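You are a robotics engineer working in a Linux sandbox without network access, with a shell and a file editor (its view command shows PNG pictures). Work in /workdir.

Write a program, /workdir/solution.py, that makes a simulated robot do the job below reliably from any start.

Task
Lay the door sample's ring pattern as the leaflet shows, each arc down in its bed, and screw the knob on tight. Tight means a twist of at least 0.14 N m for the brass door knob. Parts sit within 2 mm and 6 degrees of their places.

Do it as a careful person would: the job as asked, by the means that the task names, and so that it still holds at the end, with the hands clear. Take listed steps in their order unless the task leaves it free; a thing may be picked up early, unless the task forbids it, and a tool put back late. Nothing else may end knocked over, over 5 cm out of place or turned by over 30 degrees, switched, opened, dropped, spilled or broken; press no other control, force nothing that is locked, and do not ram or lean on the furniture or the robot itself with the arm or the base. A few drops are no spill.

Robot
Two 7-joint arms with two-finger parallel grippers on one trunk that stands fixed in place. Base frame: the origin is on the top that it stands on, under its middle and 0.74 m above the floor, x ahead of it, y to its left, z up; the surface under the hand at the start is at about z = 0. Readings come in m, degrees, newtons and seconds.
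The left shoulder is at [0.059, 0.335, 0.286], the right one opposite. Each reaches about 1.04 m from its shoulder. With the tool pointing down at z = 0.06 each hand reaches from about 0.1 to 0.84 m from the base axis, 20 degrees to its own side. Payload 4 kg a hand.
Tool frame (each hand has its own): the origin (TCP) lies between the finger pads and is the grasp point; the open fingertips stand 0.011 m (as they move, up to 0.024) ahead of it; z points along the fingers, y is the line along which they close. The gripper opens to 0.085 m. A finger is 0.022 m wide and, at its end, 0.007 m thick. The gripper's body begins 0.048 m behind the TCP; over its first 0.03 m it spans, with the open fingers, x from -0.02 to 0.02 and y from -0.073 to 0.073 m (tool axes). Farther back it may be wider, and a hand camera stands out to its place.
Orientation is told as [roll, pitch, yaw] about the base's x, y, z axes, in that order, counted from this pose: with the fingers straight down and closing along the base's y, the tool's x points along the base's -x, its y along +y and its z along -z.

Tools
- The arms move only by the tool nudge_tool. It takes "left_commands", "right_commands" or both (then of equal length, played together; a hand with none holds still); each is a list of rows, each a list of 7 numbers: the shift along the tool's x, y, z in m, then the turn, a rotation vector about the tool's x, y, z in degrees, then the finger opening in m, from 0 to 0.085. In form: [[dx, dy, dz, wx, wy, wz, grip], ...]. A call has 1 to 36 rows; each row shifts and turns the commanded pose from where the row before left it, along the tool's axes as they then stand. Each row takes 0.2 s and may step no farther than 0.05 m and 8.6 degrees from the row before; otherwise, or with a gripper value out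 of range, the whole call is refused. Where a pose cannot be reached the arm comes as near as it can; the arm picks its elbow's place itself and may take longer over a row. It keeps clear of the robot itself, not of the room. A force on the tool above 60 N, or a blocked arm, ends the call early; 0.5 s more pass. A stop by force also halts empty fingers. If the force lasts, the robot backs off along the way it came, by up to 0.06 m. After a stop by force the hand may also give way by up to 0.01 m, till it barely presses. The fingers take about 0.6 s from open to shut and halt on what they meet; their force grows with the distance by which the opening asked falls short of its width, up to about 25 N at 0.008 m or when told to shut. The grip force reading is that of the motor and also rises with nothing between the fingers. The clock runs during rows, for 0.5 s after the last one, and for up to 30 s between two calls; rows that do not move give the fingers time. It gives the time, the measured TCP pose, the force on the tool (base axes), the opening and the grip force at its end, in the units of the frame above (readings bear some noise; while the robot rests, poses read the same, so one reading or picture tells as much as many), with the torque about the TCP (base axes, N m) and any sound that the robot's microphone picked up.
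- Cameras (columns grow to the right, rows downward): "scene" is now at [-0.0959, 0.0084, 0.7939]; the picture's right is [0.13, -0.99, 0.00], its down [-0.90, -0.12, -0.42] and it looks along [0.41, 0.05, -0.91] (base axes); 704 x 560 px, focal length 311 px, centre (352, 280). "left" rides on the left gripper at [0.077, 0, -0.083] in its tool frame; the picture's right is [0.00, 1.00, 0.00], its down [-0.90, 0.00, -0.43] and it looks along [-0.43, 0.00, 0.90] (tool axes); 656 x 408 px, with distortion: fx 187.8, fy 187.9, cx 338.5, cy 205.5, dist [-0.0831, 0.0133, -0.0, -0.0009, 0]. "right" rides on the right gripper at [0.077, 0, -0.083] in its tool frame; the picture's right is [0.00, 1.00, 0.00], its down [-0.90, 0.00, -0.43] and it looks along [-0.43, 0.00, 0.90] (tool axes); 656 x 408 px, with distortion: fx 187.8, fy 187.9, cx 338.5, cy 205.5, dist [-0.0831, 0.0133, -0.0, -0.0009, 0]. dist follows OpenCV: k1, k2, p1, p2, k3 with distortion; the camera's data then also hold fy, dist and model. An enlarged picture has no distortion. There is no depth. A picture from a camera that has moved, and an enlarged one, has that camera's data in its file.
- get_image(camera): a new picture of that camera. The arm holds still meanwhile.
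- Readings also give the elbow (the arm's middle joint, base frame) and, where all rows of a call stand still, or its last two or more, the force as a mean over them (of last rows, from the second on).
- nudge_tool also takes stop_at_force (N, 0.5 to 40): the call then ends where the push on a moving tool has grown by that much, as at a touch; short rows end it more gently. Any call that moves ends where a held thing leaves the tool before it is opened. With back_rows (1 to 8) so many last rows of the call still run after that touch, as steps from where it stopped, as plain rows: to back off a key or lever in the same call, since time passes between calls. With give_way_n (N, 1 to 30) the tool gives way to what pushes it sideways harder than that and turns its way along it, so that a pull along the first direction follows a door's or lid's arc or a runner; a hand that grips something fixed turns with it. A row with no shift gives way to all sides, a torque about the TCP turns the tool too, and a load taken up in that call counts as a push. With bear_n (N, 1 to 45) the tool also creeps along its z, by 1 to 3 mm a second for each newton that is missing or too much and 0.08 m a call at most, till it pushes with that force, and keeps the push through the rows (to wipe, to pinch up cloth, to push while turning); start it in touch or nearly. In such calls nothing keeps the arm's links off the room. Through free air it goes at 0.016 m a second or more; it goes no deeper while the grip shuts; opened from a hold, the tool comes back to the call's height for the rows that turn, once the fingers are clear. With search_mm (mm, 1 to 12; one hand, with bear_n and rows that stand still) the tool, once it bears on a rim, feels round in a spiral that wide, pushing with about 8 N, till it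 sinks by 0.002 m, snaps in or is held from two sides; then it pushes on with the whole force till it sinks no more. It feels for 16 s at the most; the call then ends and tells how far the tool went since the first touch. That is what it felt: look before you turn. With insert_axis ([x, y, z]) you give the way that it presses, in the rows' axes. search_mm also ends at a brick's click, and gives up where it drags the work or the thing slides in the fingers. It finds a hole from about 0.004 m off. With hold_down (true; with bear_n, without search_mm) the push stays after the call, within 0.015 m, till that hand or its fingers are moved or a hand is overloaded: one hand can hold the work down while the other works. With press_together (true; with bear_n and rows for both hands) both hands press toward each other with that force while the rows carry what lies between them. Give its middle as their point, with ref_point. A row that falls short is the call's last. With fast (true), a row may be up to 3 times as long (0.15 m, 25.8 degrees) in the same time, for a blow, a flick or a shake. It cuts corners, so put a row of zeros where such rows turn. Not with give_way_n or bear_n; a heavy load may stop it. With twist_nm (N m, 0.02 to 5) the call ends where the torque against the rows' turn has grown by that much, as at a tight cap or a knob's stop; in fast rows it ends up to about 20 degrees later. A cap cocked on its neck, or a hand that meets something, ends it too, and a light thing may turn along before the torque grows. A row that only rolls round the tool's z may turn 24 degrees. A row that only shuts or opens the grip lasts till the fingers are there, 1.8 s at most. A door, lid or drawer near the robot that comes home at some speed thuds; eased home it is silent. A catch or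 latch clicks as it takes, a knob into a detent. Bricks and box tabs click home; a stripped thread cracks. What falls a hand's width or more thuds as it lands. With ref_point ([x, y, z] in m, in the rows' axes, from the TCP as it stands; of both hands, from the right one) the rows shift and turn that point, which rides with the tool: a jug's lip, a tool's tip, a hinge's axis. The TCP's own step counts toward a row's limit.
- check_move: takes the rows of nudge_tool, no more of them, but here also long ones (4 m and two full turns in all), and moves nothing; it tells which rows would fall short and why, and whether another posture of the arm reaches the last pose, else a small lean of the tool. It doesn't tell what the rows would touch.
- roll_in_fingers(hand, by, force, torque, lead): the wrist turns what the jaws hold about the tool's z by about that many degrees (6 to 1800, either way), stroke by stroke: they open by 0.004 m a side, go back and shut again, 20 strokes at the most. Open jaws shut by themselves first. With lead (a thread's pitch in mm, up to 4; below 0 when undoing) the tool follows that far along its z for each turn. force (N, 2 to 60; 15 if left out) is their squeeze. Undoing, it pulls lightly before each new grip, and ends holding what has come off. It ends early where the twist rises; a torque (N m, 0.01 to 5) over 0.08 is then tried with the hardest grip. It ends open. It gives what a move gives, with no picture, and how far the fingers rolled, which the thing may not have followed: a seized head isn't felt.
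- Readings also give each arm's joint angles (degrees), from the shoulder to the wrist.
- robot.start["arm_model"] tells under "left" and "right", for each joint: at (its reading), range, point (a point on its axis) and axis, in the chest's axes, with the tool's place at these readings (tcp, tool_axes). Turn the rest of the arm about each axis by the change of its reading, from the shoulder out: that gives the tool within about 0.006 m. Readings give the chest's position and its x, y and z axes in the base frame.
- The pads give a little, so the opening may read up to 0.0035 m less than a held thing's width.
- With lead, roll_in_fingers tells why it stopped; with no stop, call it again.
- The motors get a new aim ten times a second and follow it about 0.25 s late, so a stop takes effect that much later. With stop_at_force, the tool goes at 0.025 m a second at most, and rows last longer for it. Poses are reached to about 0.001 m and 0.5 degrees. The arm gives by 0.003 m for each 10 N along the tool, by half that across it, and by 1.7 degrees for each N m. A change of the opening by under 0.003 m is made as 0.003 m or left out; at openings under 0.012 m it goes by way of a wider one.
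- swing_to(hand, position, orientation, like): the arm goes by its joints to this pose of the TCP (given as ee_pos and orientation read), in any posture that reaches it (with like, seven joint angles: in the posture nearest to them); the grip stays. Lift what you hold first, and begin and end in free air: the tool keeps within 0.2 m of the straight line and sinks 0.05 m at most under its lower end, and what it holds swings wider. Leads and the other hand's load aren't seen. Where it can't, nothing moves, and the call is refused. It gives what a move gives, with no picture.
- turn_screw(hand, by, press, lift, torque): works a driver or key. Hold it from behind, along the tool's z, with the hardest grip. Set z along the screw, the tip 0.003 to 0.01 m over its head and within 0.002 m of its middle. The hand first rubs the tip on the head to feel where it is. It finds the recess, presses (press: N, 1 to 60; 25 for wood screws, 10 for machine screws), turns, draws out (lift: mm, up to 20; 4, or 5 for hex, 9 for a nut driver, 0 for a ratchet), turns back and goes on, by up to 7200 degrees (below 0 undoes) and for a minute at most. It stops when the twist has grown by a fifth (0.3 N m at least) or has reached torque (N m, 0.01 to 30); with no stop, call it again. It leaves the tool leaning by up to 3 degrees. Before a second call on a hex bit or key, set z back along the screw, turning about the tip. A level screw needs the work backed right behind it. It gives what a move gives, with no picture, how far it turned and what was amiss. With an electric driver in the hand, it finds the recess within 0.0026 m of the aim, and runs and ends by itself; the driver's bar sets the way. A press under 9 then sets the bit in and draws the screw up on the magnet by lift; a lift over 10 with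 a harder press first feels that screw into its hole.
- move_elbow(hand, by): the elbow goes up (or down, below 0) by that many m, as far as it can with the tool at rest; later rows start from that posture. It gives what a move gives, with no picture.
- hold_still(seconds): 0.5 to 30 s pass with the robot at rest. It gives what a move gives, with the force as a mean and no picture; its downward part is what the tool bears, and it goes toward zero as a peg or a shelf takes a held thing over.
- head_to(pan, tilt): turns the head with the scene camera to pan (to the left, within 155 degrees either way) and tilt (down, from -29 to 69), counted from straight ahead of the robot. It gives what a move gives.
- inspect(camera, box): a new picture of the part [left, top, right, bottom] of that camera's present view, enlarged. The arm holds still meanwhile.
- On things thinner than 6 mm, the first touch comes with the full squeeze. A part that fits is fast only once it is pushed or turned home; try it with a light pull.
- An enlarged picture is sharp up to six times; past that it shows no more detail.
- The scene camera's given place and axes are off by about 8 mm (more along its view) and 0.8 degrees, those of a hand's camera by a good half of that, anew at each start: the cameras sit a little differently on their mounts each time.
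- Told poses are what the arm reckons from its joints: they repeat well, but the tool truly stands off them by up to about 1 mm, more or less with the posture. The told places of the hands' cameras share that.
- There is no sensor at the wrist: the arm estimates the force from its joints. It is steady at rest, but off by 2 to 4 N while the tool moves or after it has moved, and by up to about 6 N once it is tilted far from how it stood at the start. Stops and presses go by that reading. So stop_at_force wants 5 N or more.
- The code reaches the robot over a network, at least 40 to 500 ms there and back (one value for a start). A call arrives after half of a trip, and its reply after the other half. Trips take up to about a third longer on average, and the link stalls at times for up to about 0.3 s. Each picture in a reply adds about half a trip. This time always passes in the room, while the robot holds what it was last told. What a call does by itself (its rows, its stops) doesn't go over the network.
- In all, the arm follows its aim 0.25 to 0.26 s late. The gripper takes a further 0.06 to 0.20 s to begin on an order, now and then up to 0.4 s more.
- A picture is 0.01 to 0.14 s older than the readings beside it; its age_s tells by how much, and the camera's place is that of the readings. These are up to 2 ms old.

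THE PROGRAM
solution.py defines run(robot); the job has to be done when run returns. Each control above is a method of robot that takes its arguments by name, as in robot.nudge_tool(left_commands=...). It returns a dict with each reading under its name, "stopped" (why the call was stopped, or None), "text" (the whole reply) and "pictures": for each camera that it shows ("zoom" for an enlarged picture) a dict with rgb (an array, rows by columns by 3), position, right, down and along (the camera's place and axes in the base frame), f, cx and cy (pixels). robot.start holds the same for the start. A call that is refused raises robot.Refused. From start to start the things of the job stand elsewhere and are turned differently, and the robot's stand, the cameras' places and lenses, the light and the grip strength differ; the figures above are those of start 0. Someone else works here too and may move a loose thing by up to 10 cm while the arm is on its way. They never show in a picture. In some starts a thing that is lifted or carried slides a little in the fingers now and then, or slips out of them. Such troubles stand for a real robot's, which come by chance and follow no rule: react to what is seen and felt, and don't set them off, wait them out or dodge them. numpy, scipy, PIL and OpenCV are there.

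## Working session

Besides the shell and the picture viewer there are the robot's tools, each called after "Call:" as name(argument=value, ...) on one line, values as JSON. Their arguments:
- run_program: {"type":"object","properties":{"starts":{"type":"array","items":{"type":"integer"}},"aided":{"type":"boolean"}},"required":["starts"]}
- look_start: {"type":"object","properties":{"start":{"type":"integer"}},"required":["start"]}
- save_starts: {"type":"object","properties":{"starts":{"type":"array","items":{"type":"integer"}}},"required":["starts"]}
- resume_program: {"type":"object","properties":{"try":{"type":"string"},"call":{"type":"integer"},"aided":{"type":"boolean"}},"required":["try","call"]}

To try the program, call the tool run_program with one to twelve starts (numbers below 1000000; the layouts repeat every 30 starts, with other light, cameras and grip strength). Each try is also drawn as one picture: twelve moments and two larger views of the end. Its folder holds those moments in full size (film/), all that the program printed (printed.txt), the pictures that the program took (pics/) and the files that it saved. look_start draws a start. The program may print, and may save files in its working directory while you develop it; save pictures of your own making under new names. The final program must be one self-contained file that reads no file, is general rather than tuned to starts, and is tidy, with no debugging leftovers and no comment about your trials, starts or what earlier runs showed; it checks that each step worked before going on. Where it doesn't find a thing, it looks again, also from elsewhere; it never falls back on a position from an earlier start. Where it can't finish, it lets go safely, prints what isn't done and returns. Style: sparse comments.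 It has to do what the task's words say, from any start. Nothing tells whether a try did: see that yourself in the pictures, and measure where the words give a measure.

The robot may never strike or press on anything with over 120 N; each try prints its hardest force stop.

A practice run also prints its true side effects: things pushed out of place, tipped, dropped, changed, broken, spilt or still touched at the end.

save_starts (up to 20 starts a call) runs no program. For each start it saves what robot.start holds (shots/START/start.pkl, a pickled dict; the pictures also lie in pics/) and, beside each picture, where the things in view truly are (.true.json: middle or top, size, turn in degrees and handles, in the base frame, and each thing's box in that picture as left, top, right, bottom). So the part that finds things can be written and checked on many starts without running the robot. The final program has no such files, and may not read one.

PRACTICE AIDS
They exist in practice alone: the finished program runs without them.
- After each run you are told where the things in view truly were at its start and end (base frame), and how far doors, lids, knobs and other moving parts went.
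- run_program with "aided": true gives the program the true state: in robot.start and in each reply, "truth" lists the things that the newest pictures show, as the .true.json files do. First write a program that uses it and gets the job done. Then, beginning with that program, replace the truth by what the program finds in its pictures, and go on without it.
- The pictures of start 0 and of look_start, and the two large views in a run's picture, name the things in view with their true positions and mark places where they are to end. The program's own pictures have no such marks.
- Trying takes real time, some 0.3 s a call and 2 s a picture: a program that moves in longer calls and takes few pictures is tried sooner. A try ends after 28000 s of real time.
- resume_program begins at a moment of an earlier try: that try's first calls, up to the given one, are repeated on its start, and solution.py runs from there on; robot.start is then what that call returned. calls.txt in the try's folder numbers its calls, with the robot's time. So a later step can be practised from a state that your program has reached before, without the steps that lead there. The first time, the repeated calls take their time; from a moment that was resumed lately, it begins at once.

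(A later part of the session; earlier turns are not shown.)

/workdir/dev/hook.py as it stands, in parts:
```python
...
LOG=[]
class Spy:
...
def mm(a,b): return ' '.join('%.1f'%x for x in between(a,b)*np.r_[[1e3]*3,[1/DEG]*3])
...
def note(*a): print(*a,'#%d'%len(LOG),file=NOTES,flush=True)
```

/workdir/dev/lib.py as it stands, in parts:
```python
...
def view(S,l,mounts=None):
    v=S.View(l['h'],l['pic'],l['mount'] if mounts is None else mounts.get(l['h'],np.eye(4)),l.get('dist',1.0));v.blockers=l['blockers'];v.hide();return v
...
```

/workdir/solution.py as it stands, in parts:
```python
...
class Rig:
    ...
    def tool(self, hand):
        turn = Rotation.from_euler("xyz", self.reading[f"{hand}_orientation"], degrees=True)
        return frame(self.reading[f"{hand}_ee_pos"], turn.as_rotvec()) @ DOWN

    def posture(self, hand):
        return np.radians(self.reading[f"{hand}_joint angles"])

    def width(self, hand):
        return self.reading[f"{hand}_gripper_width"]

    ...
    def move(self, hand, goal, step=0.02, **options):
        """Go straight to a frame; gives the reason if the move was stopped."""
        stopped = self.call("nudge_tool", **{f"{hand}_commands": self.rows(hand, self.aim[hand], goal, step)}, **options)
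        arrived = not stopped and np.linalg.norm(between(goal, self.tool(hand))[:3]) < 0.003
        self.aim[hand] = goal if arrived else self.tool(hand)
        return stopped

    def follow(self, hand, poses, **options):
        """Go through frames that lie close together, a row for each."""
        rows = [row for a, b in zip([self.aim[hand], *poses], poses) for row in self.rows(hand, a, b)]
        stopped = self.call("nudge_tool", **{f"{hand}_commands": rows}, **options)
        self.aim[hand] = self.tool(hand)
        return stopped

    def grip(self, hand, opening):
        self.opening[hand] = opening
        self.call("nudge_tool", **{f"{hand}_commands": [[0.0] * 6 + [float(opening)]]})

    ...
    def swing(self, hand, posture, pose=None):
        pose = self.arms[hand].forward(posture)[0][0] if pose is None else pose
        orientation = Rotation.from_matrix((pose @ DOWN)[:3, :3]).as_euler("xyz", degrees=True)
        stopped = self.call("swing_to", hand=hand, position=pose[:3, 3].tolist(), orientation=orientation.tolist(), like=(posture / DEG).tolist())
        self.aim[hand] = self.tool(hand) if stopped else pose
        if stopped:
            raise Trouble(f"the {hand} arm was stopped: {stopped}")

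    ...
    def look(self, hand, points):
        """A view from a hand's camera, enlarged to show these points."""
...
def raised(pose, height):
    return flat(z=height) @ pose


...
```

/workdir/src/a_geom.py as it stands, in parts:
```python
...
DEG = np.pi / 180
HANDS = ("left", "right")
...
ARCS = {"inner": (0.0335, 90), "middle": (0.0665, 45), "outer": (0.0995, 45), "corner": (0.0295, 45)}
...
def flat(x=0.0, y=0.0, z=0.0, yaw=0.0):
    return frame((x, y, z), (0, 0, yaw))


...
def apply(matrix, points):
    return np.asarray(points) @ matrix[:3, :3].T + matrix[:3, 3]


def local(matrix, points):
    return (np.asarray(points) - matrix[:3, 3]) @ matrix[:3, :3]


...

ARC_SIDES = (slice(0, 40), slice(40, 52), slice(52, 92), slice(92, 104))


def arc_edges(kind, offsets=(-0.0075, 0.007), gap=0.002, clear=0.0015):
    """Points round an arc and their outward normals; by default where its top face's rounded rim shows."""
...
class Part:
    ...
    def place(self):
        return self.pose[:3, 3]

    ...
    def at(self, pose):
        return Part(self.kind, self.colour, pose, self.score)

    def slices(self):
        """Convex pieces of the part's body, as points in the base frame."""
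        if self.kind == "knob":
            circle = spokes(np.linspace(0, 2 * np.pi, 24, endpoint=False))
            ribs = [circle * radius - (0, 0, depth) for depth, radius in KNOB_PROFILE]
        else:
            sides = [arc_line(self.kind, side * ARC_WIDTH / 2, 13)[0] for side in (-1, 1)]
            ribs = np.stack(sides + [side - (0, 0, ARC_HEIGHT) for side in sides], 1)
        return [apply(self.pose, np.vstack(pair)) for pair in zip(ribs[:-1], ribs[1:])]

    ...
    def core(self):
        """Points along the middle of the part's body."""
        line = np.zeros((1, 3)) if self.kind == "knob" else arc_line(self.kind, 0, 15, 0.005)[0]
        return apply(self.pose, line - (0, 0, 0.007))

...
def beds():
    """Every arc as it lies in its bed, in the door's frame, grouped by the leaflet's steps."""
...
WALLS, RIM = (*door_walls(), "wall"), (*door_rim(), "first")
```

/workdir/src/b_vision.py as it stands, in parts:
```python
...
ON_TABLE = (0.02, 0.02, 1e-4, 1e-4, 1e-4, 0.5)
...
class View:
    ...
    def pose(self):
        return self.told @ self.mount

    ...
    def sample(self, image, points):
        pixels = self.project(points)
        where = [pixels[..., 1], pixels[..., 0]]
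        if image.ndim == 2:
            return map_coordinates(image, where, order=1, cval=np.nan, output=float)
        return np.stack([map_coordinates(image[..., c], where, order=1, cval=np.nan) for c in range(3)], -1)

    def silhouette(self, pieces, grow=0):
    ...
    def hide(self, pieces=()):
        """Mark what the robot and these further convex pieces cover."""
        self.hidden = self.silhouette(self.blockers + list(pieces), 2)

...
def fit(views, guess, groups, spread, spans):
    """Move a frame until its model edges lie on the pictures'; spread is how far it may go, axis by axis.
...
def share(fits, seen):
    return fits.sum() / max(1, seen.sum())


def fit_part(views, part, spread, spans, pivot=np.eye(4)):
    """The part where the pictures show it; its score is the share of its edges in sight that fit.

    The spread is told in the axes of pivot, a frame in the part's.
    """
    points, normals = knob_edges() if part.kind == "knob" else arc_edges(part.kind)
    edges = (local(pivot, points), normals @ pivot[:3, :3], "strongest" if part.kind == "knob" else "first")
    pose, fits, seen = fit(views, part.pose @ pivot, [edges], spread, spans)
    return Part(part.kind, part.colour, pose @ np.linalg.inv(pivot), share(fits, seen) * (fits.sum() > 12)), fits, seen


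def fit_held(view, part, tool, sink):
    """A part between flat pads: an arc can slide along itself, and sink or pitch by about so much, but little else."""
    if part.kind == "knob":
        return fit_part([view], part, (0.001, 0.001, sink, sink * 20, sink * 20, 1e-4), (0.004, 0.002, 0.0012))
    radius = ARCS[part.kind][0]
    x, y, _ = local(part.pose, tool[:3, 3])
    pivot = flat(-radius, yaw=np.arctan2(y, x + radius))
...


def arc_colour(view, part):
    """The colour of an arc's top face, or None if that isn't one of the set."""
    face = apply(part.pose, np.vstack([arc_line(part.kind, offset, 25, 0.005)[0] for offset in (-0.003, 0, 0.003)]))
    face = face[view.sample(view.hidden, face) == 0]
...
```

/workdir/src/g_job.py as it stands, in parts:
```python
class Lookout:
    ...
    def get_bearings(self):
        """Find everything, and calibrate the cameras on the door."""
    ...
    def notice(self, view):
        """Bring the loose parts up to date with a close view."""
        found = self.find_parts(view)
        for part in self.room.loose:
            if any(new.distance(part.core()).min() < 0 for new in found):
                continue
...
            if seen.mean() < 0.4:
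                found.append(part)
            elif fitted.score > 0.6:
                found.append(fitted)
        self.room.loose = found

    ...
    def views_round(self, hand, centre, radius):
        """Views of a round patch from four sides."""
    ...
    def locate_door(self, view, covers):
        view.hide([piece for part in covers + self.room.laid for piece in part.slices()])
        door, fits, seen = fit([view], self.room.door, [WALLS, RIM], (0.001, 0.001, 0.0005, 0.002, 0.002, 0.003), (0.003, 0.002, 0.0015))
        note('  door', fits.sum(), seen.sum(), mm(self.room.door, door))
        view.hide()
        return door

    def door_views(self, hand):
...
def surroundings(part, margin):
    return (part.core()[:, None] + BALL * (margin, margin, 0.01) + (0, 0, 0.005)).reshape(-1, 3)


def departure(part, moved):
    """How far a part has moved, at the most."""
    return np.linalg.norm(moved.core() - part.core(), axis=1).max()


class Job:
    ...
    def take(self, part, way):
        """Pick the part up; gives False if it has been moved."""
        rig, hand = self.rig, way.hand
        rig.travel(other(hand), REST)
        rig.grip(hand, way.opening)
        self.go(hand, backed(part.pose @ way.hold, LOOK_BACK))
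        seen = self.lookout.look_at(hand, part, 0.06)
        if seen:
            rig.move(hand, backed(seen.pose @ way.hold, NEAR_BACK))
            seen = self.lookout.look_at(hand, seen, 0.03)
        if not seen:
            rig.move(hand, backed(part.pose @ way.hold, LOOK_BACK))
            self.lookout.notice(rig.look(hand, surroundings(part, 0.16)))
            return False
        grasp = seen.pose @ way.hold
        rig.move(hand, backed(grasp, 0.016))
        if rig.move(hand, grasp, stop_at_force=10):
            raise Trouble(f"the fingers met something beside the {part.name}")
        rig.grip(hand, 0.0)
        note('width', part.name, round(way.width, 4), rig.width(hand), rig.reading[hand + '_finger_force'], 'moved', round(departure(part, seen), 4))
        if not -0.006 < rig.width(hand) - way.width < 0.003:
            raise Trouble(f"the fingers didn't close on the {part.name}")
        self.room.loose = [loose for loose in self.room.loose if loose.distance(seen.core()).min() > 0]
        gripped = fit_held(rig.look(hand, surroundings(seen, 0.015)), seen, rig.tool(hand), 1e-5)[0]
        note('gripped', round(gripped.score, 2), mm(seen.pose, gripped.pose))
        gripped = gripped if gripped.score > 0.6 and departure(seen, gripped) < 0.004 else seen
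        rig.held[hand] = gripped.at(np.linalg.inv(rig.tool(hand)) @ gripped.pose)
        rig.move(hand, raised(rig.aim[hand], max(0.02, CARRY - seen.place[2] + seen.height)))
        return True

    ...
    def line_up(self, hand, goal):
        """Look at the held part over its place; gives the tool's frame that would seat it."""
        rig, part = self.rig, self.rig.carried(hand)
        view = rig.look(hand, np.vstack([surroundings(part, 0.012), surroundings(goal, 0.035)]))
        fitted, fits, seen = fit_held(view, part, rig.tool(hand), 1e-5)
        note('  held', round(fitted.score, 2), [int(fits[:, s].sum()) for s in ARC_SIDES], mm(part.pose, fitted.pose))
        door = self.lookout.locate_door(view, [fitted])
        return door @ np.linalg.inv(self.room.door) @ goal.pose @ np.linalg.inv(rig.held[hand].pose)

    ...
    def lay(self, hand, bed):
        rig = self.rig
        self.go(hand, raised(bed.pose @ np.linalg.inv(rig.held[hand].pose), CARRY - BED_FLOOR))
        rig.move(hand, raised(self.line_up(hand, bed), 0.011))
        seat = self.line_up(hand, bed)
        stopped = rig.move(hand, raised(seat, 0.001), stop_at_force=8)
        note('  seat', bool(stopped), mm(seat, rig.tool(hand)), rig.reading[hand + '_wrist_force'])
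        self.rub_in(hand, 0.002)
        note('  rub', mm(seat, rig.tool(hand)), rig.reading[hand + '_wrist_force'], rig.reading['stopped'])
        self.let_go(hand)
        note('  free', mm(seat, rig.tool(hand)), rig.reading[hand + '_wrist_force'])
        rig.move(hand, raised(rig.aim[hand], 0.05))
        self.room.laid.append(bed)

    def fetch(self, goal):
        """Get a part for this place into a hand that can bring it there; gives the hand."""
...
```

```bash
cd /workdir; python - <<'E'
p='src/a_geom.py';s=open(p).read()
s=s.replace('''slice(92, 104))
''','''slice(92, 104))
ARC_ENDS = np.r_[ARC_SIDES[1], ARC_SIDES[3]]
''')
s=s.replace('''    def slices(self):''','''    def slid(self, distance):
        """An arc moved along its own curve."""
        radius = ARCS[self.kind][0]
        return self.at(self.pose @ flat(-radius, yaw=distance / radius) @ flat(radius))

    def slices(self):''')
open(p,'w').write(s)
p='src/b_vision.py';s=open(p).read()
s=s.replace('''    return Part(part.kind, part.colour, pose @ np.linalg.inv(pivot), share(fits, seen) * (fits.sum() > 12)), fits, seen
''','''    score = share(fits, seen) * (fits.sum() > 12)
    if part.kind != "knob":
        score = min(score, 0.3 + share(fits[:, ARC_ENDS], seen[:, ARC_ENDS]))
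    return Part(part.kind, part.colour, pose @ np.linalg.inv(pivot), score), fits, seen


def fit_along(fitter, part):
    """Fit a part, trying places along an arc's curve until an end shows where it should."""
    best = fitter(part)
    for distance in () if part.kind == "knob" else (0.004, -0.004, 0.008, -0.008, 0.012, -0.012):
        if best.score < 0.7:
            best = max(best, fitter(part.slid(distance)), key=lambda fitted: fitted.score)
    return best
''')
s=s.replace('''        return fit_part([view], part, (0.001, 0.001, sink, sink * 20, sink * 20, 1e-4), (0.004, 0.002, 0.0012))''','''        return fit_part([view], part, (0.001, 0.001, sink, sink * 20, sink * 20, 1e-4), (0.004, 0.002, 0.0012))[0]''')
s=s.replace('''    radius = ARCS[part.kind][0]
    x, y, _ = local(part.pose, tool[:3, 3])
    pivot = flat(-radius, yaw=np.arctan2(y, x + radius))
    return fit_part([view], part, (0.0005, 0.0004, sink, sink * 20, 1e-4, 0.001 / radius), (0.003, 0.002, 0.0015, 0.0012), pivot)
''','''    radius = ARCS[part.kind][0]

    def fitter(guess):
        x, y, _ = local(guess.pose, tool[:3, 3])
        spread, pivot = (0.0005, 0.0004, sink, sink * 20, 1e-4, 0.001 / radius), flat(-radius, yaw=np.arctan2(y, x + radius))
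        return fit_part([view], guess, spread, (0.003, 0.002, 0.0015, 0.0012), pivot)[0]

    return fit_along(fitter, part)
''')
open(p,'w').write(s)
p='src/g_job.py';s=open(p).read()
s=s.replace('''            fitted, _, seen = fit_part([view], part, ON_TABLE, (0.004, 0.002))
            if seen.mean() < 0.4:
                found.append(part)
            elif fitted.score > 0.6:
                found.append(fitted)
''','''            if fit_part([view], part, ON_TABLE, (0.002,))[2].mean() < 0.4:
                found.append(part)
                continue
            fitted = fit_along(lambda guess: fit_part([view], guess, ON_TABLE, (0.004, 0.002, 0.0015))[0], part)
            found += [fitted] if fitted.score > 0.55 else []
''')
s=s.replace("rig.tool(hand), 1e-5)[0]","rig.tool(hand), 1e-5)").replace("fitted, fits, seen = fit_held(","fitted = fit_held(").replace(" [int(fits[:, s].sum()) for s in ARC_SIDES],","")
s=s.replace("departure(seen, gripped) < 0.004","departure(seen, gripped) < 0.014").replace("raised(self.line_up(hand, bed), 0.011)","raised(self.line_up(hand, bed), 0.017)")
s=s.replace('''        view.hide([piece for part in covers + self.room.laid for piece in part.slices()])
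        door, fits, seen = fit([view], self.room.door, [WALLS, RIM], (0.001, 0.001, 0.0005, 0.002, 0.002, 0.003), (0.003, 0.002, 0.0015))
        note('  door', fits.sum(), seen.sum(), mm(self.room.door, door))
        view.hide()
        return door
''','''        """The door's frame as this view tells it, from the walls and arcs that these parts don't cover."""
        door, groups = self.room.door, []
        covered = view.silhouette([piece for part in covers + self.room.laid for piece in part.slices()])
        for points, normals, style in (WALLS, RIM):
            band = apply(door, points[:, None] + normals[:, None] * np.array([-0.0012, 0, 0.0012])[:, None])
            bare = np.nan_to_num(view.sample(covered, band), nan=1).max(1) == 0
            groups += [(points[bare], normals[bare], style)] if bare.sum() > 8 else []
        for part in self.room.laid:
            place, (points, normals) = np.linalg.inv(door) @ part.pose, arc_edges(part.kind)
            groups.append((apply(place, points[::2]), normals[::2] @ place[:3, :3].T, "strongest"))
        view.hide([piece for part in covers for piece in part.slices()])
        door, fits, seen = fit([view], door, groups, (0.001, 0.001, 0.0005, 0.002, 0.002, 0.003), (0.003, 0.002, 0.0015))
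        note('  door', fits.sum(), seen.sum(), mm(self.room.door, door))
        view.hide()
        return door
''')
open(p,'w').write(s)
E
cat > dev/x5.py <<'E'
def run(robot):
    import traceback
    job=Job(Spy(robot));rig=job.rig;rng=np.random.default_rng(int(abs(robot.start['left_ee_pos'][0])*1e4))
    def circle(hand,mid,reach,turns,n,drop=0,**o):
        A=np.linspace(0,2*np.pi*turns,n+1)[1:];sw=reach*np.minimum(1,np.minimum(A,A[-1]-A)/2)
        rig.follow(hand,[mid@flat(s*np.cos(a),s*np.sin(a),drop*a/A[-1],s*np.sin(1.5*a)/0.1) for a,s in zip(A,sw)],**o)
    def strat(k,hand,seat):
        if k=='A': rig.move(hand,raised(seat,.001),stop_at_force=8);circle(hand,rig.aim[hand],.002,2,20,bear_n=6)
        if k=='B': rig.move(hand,raised(seat,.002),stop_at_force=8);circle(hand,rig.aim[hand],.003,3,36,bear_n=5)
        if k=='C': rig.move(hand,raised(seat,.003));circle(hand,rig.aim[hand],.0025,3,36,drop=.0045)
        if k=='D': rig.move(hand,raised(seat,-.0005),stop_at_force=8)
        if k=='E': rig.move(hand,raised(seat,.0035))
    def flatnow(hand,bed):
        rig.look(hand,surroundings(bed,.02));t=min(rig.robot.zoom['truth'],key=lambda t:np.linalg.norm(np.array(t['centre'])-bed.core().mean(0)))
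        LOG.pop();return t['foot_top_z'][1]<.0325,t
    def rel(hand,goal):
        rig.swing(hand,rig.posture(hand),raised(rig.tool(hand),.006));rig.move(hand,goal)
    try:
        job.lookout.get_bearings()
        for bed in sum(beds(),[]):
            bed=bed.at(job.room.door@bed.pose)
            for t in range(3):
              try: hand=job.fetch(bed);hold=np.linalg.inv(rig.held[hand].pose);job.lay(hand,bed);break
              except Slip as e:
                h=min(HANDS,key=lambda h:rig.tool(h)[2,3]);rig.grip(h,.03)
                for v in job.lookout.views_round(h,e.part.place*(1,1,0),.15): job.lookout.notice(v)
            ok,t=flatnow(hand,bed);note('FIRST',bed.kind,ok,round(hold[1,3]*1e3))
            if not ok: continue
            home=bed.pose@hold
            for k in 'ABCDE'*2:
                rel(hand,raised(home,.01));rig.move(hand,home);rig.grip(hand,0.);base=rig.tool(hand)
                a=rng.random()*6.283;r=rng.uniform(.0008,.002);seat=base@flat(r*np.cos(a),r*np.sin(a),0,rng.normal()*.4*DEG)
                rig.move(hand,raised(base,.006));rig.move(hand,raised(seat,.006));strat(k,hand,seat);z=mm(base,rig.tool(hand))
                rig.grip(hand,rig.width(hand)+.008);ok,t=flatnow(hand,bed)
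                note('TRIAL',k,bed.kind,int(ok),round(r*np.cos(a)*1e3,1),round(r*np.sin(a)*1e3,1),round(hold[1,3]*1e3),z,t['tilt'])
                for _ in range(4):
                    if ok: break
                    rig.grip(hand,0.);rel(hand,raised(base,.005));strat('B',hand,base);rig.grip(hand,rig.width(hand)+.008);ok,t=flatnow(hand,bed);note('FIX',ok)
                if not ok: break
            rig.move(hand,raised(rig.aim[hand],.05))
    except Exception: print(traceback.format_exc()[-700:])
E
cat src/[a-g]_*.py dev/hook.py dev/x5.py > solution.py; python -c "import ast;ast.parse(open('solution.py').read())"
```

```text
(no output)
```

Call:
run_program(starts=[1,2], aided=true)

```text
start 1: the program ran to its end; ended at 1082 s after 783 calls; force stops 0; side effects: none; picture: runs/016_start1/film.png
truly, at the start (base frame, m): cream inner arc middle [0.238, -0.235, 0.007], turned 145.0 degrees; teal inner arc middle [0.143, 0.022, 0.007], turned -3.0 degrees; gold middle arc middle [0.364, -0.135, 0.007], turned 82.0 degrees; cream middle arc middle [0.234, -0.137, 0.007], turned 33.0 degrees; gold middle arc middle [0.31, -0.379, 0.007], turned -21.0 degrees; cream middle arc middle [0.491, -0.216, 0.007], turned -152.0 degrees; teal outer arc middle [0.084, 0.187, 0.007], turned -139.0 degrees; gold outer arc middle [0.397, 0.347, 0.007], turned -81.0 degrees; teal outer arc middle [0.476, 0.354, 0.007], turned -92.0 degrees; gold outer arc middle [0.312, 0.442, 0.007], turned 101.0 degrees; cream corner arc middle [0.222, 0.314, 0.007], turned 159.0 degrees; cream corner arc middle [0.534, 0.543, 0.007], turned -48.0 degrees; cream corner arc middle [0.529, 0.346, 0.007], turned -82.0 degrees; cream corner arc middle [0.424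, 0.517, 0.007], turned -55.0 degrees; brass door knob middle [0.185, -0.342, 0.019], turned 8.0 degrees; door sample leaflet middle [0.659, 0.1, 0.133], turned -90.0 degrees
truly, at the end (base frame, m): cream inner arc middle [0.381, 0.1, 0.025], turned -90.0 degrees; teal inner arc middle [0.339, 0.1, 0.025], turned 90.0 degrees; gold middle arc middle [0.319, 0.059, 0.025], turned 135.0 degrees; cream middle arc middle [0.319, 0.142, 0.026], turned 44.0 degrees; gold middle arc middle [0.401, 0.141, 0.025], turned -45.0 degrees; cream middle arc middle [0.402, 0.059, 0.025], turned -135.0 degrees; teal outer arc middle [0.421, 0.161, 0.025], turned -45.0 degrees; gold outer arc middle [0.397, 0.347, 0.007], turned -81.0 degrees; teal outer arc middle [0.476, 0.354, 0.007], turned -92.0 degrees; gold outer arc middle [0.312, 0.442, 0.007], turned 101.0 degrees; cream corner arc middle [0.222, 0.314, 0.007], turned 159.0 degrees; cream corner arc middle [0.534, 0.543, 0.007], turned -48.0 degrees; cream corner arc middle [0.529, 0.346, 0.007], turned -82.0 degrees; cream corner arc middle [0.424, 0.517, 0.007], turned -55.0 degrees; brass door knob middle [0.185, -0.342, 0.019], turned 8.0 degrees
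ked(part.pose @ way.hold, LOOK_BACK))
    ~~~~~~~^^^^^^^^^^^^^^^^^^^^^^^^^^^^^^^^^^^^^^^^^^^^^^^
  File "solution.py", line 1187, in go
    self.rig.travel(hand, posture, pose)
    ~~~~~~~~~~~~~~~^^^^^^^^^^^^^^^^^^^^^
  File "solution.py", line 827, in travel
    self.swing(hand, posture, pose)
    ~~~~~~~~~~^^^^^^^^^^^^^^^^^^^^^
  File "solution.py", line 808, in swing
    stopped = self.call("swing_to", hand=hand, position=pose[:3, 3].tolist(), orientation=orientation.tolist(), like=(posture / DEG).tolist())
  File "solution.py", line 769, in call
    raise Trouble(f"{control} was refused: {refusal}") from None
<run_path>.Trouble: swing_to was refused: it found no way there; nothing moved

start 2: the program ran to its end; ended at 2525 s after 1764 calls; force stops 0; side effects: none; picture: runs/016_start2/film.png
truly, at the start (base frame, m): cream inner arc middle [0.186, -0.37, 0.007], turned -66.0 degrees; teal inner arc middle [0.394, -0.645, 0.007], turned -38.0 degrees; gold middle arc middle [0.334, -0.447, 0.007], turned -15.0 degrees; cream middle arc middle [0.56, -0.59, 0.007], turned 62.0 degrees; gold middle arc middle [0.18, -0.545, 0.007], turned -82.0 degrees; cream middle arc middle [0.463, -0.481, 0.007], turned 21.0 degrees; teal outer arc middle [0.372, 0.001, 0.007], turned -7.0 degrees; gold outer arc middle [0.541, 0.073, 0.007], turned -163.0 degrees; teal outer arc middle [0.471, 0.195, 0.007], turned -8.0 degrees; gold outer arc middle [0.097, 0.098, 0.007], turned 100.0 degrees; cream corner arc middle [0.4, 0.12, 0.007], turned -162.0 degrees; cream corner arc middle [0.555, 0.293, 0.007], turned 130.0 degrees; cream corner arc middle [0.234, 0.297, 0.007], turned 47.0 degrees; cream corner arc middle [0.282, 0.156, 0.007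], turned 149.0 degrees; brass door knob middle [0.323, -0.548, 0.019], turned -10.0 degrees; door sample leaflet middle [0.659, -0.2, 0.133], turned -90.0 degrees
truly, at the end (base frame, m): cream inner arc middle [0.381, -0.2, 0.025], turned -90.0 degrees; teal inner arc middle [0.339, -0.2, 0.025], turned 90.0 degrees; gold middle arc middle [0.401, -0.159, 0.025], turned -45.0 degrees; cream middle arc middle [0.401, -0.241, 0.025], turned -135.0 degrees; gold middle arc middle [0.319, -0.241, 0.025], turned 135.0 degrees; cream middle arc middle [0.319, -0.159, 0.025], turned 45.0 degrees; teal outer arc middle [0.299, -0.261, 0.025], turned 135.0 degrees; gold outer arc middle [0.299, -0.138, 0.025], turned 45.0 degrees; teal outer arc middle [0.421, -0.138, 0.025], turned -45.0 degrees; gold outer arc middle [0.421, -0.262, 0.025], turned -135.0 degrees; cream corner arc middle [0.259, -0.099, 0.025], turned -135.0 degrees; cream corner arc middle [0.259, -0.301, 0.025], turned -46.0 degrees; cream corner arc middle [0.461, -0.3, 0.025], turned 45.0 degrees; cream corner arc middle [0.461, -0.099, 0.025], turned 135.0 degrees; brass door knob middle [0.323, -0.548, 0.019], turned -10.0 degrees; door sample leaflet middle [0.659, -0.2, 0.133], turned -90.0 degrees
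```

```bash
cd /workdir; cat runs/016_start*/notes.txt | grep -a TRIAL | awk '{n[$2]++; ok[$2]+=$4} END{for(k in n) print k, ok[k], n[k]}'; cat runs/016_start*/notes.txt | grep -a "TRIAL [ABC] [a-z]* 0\|FIRST.*False" | cut -c1-90; grep -ac "FIX True" runs/016_start*/notes.txt;  grep -ac "FIX False" runs/016_start*/notes.txt; for k in A B C; do cat runs/016_start*/notes.txt | grep -a "TRIAL $k [a-z]* 1" | awk '{s+=$10;q+=$10*$10;n++; if(n==1||$10<m)m=$10} END{print s/n, sqrt(q/n-s*s/n/n), m}'; done; tail -3 runs/016_start1/notes.txt;  tail -3 runs/016_start1/calls.txt
```

```text
A 36 40
B 39 40
C 40 40
D 37 40
E 38 40
TRIAL A inner 0 1.3 -1.4 0 1.2 -0.3 -2.2 -0.1 0.1 0.5 2 #23
FIRST middle False -2 #43
TRIAL B inner 0 1.9 -0.0 1 0.9 -0.1 -0.6 -0.3 0.0 0.9 3 #18
TRIAL A middle 0 1.5 0.2 1 0.7 -0.6 -0.1 -0.0 -0.1 -0.6 3 #32
TRIAL A outer 0 -1.5 0.7 0 -1.3 -0.0 -0.4 -0.1 0.1 0.0 2 #65
TRIAL A outer 0 -1.9 0.2 -42 -0.9 0.1 0.2 -0.2 0.2 -0.0 2 #77
runs/016_start1/notes.txt:3
runs/016_start2/notes.txt:7
runs/016_start1/notes.txt:0
runs/016_start2/notes.txt:0
0.283333 0.227913 -0.5
0.369231 0.439787 -1.8
0.0375 0.222135 -0.5
TRIAL D outer 1 0.9 1.6 1 -0.3 0.1 -0.4 0.2 -0.1 -0.4 0 #48
TRIAL E outer 1 -0.3 -0.7 1 -0.6 -0.5 -3.5 -0.0 -0.1 0.6 0 #48
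== gold outer arc left 0.5 direct 0 1073.6 #48
780 1077.2 s swing_to
781 1080.4 s swing_to
782 1081.8 s nudge_tool
```

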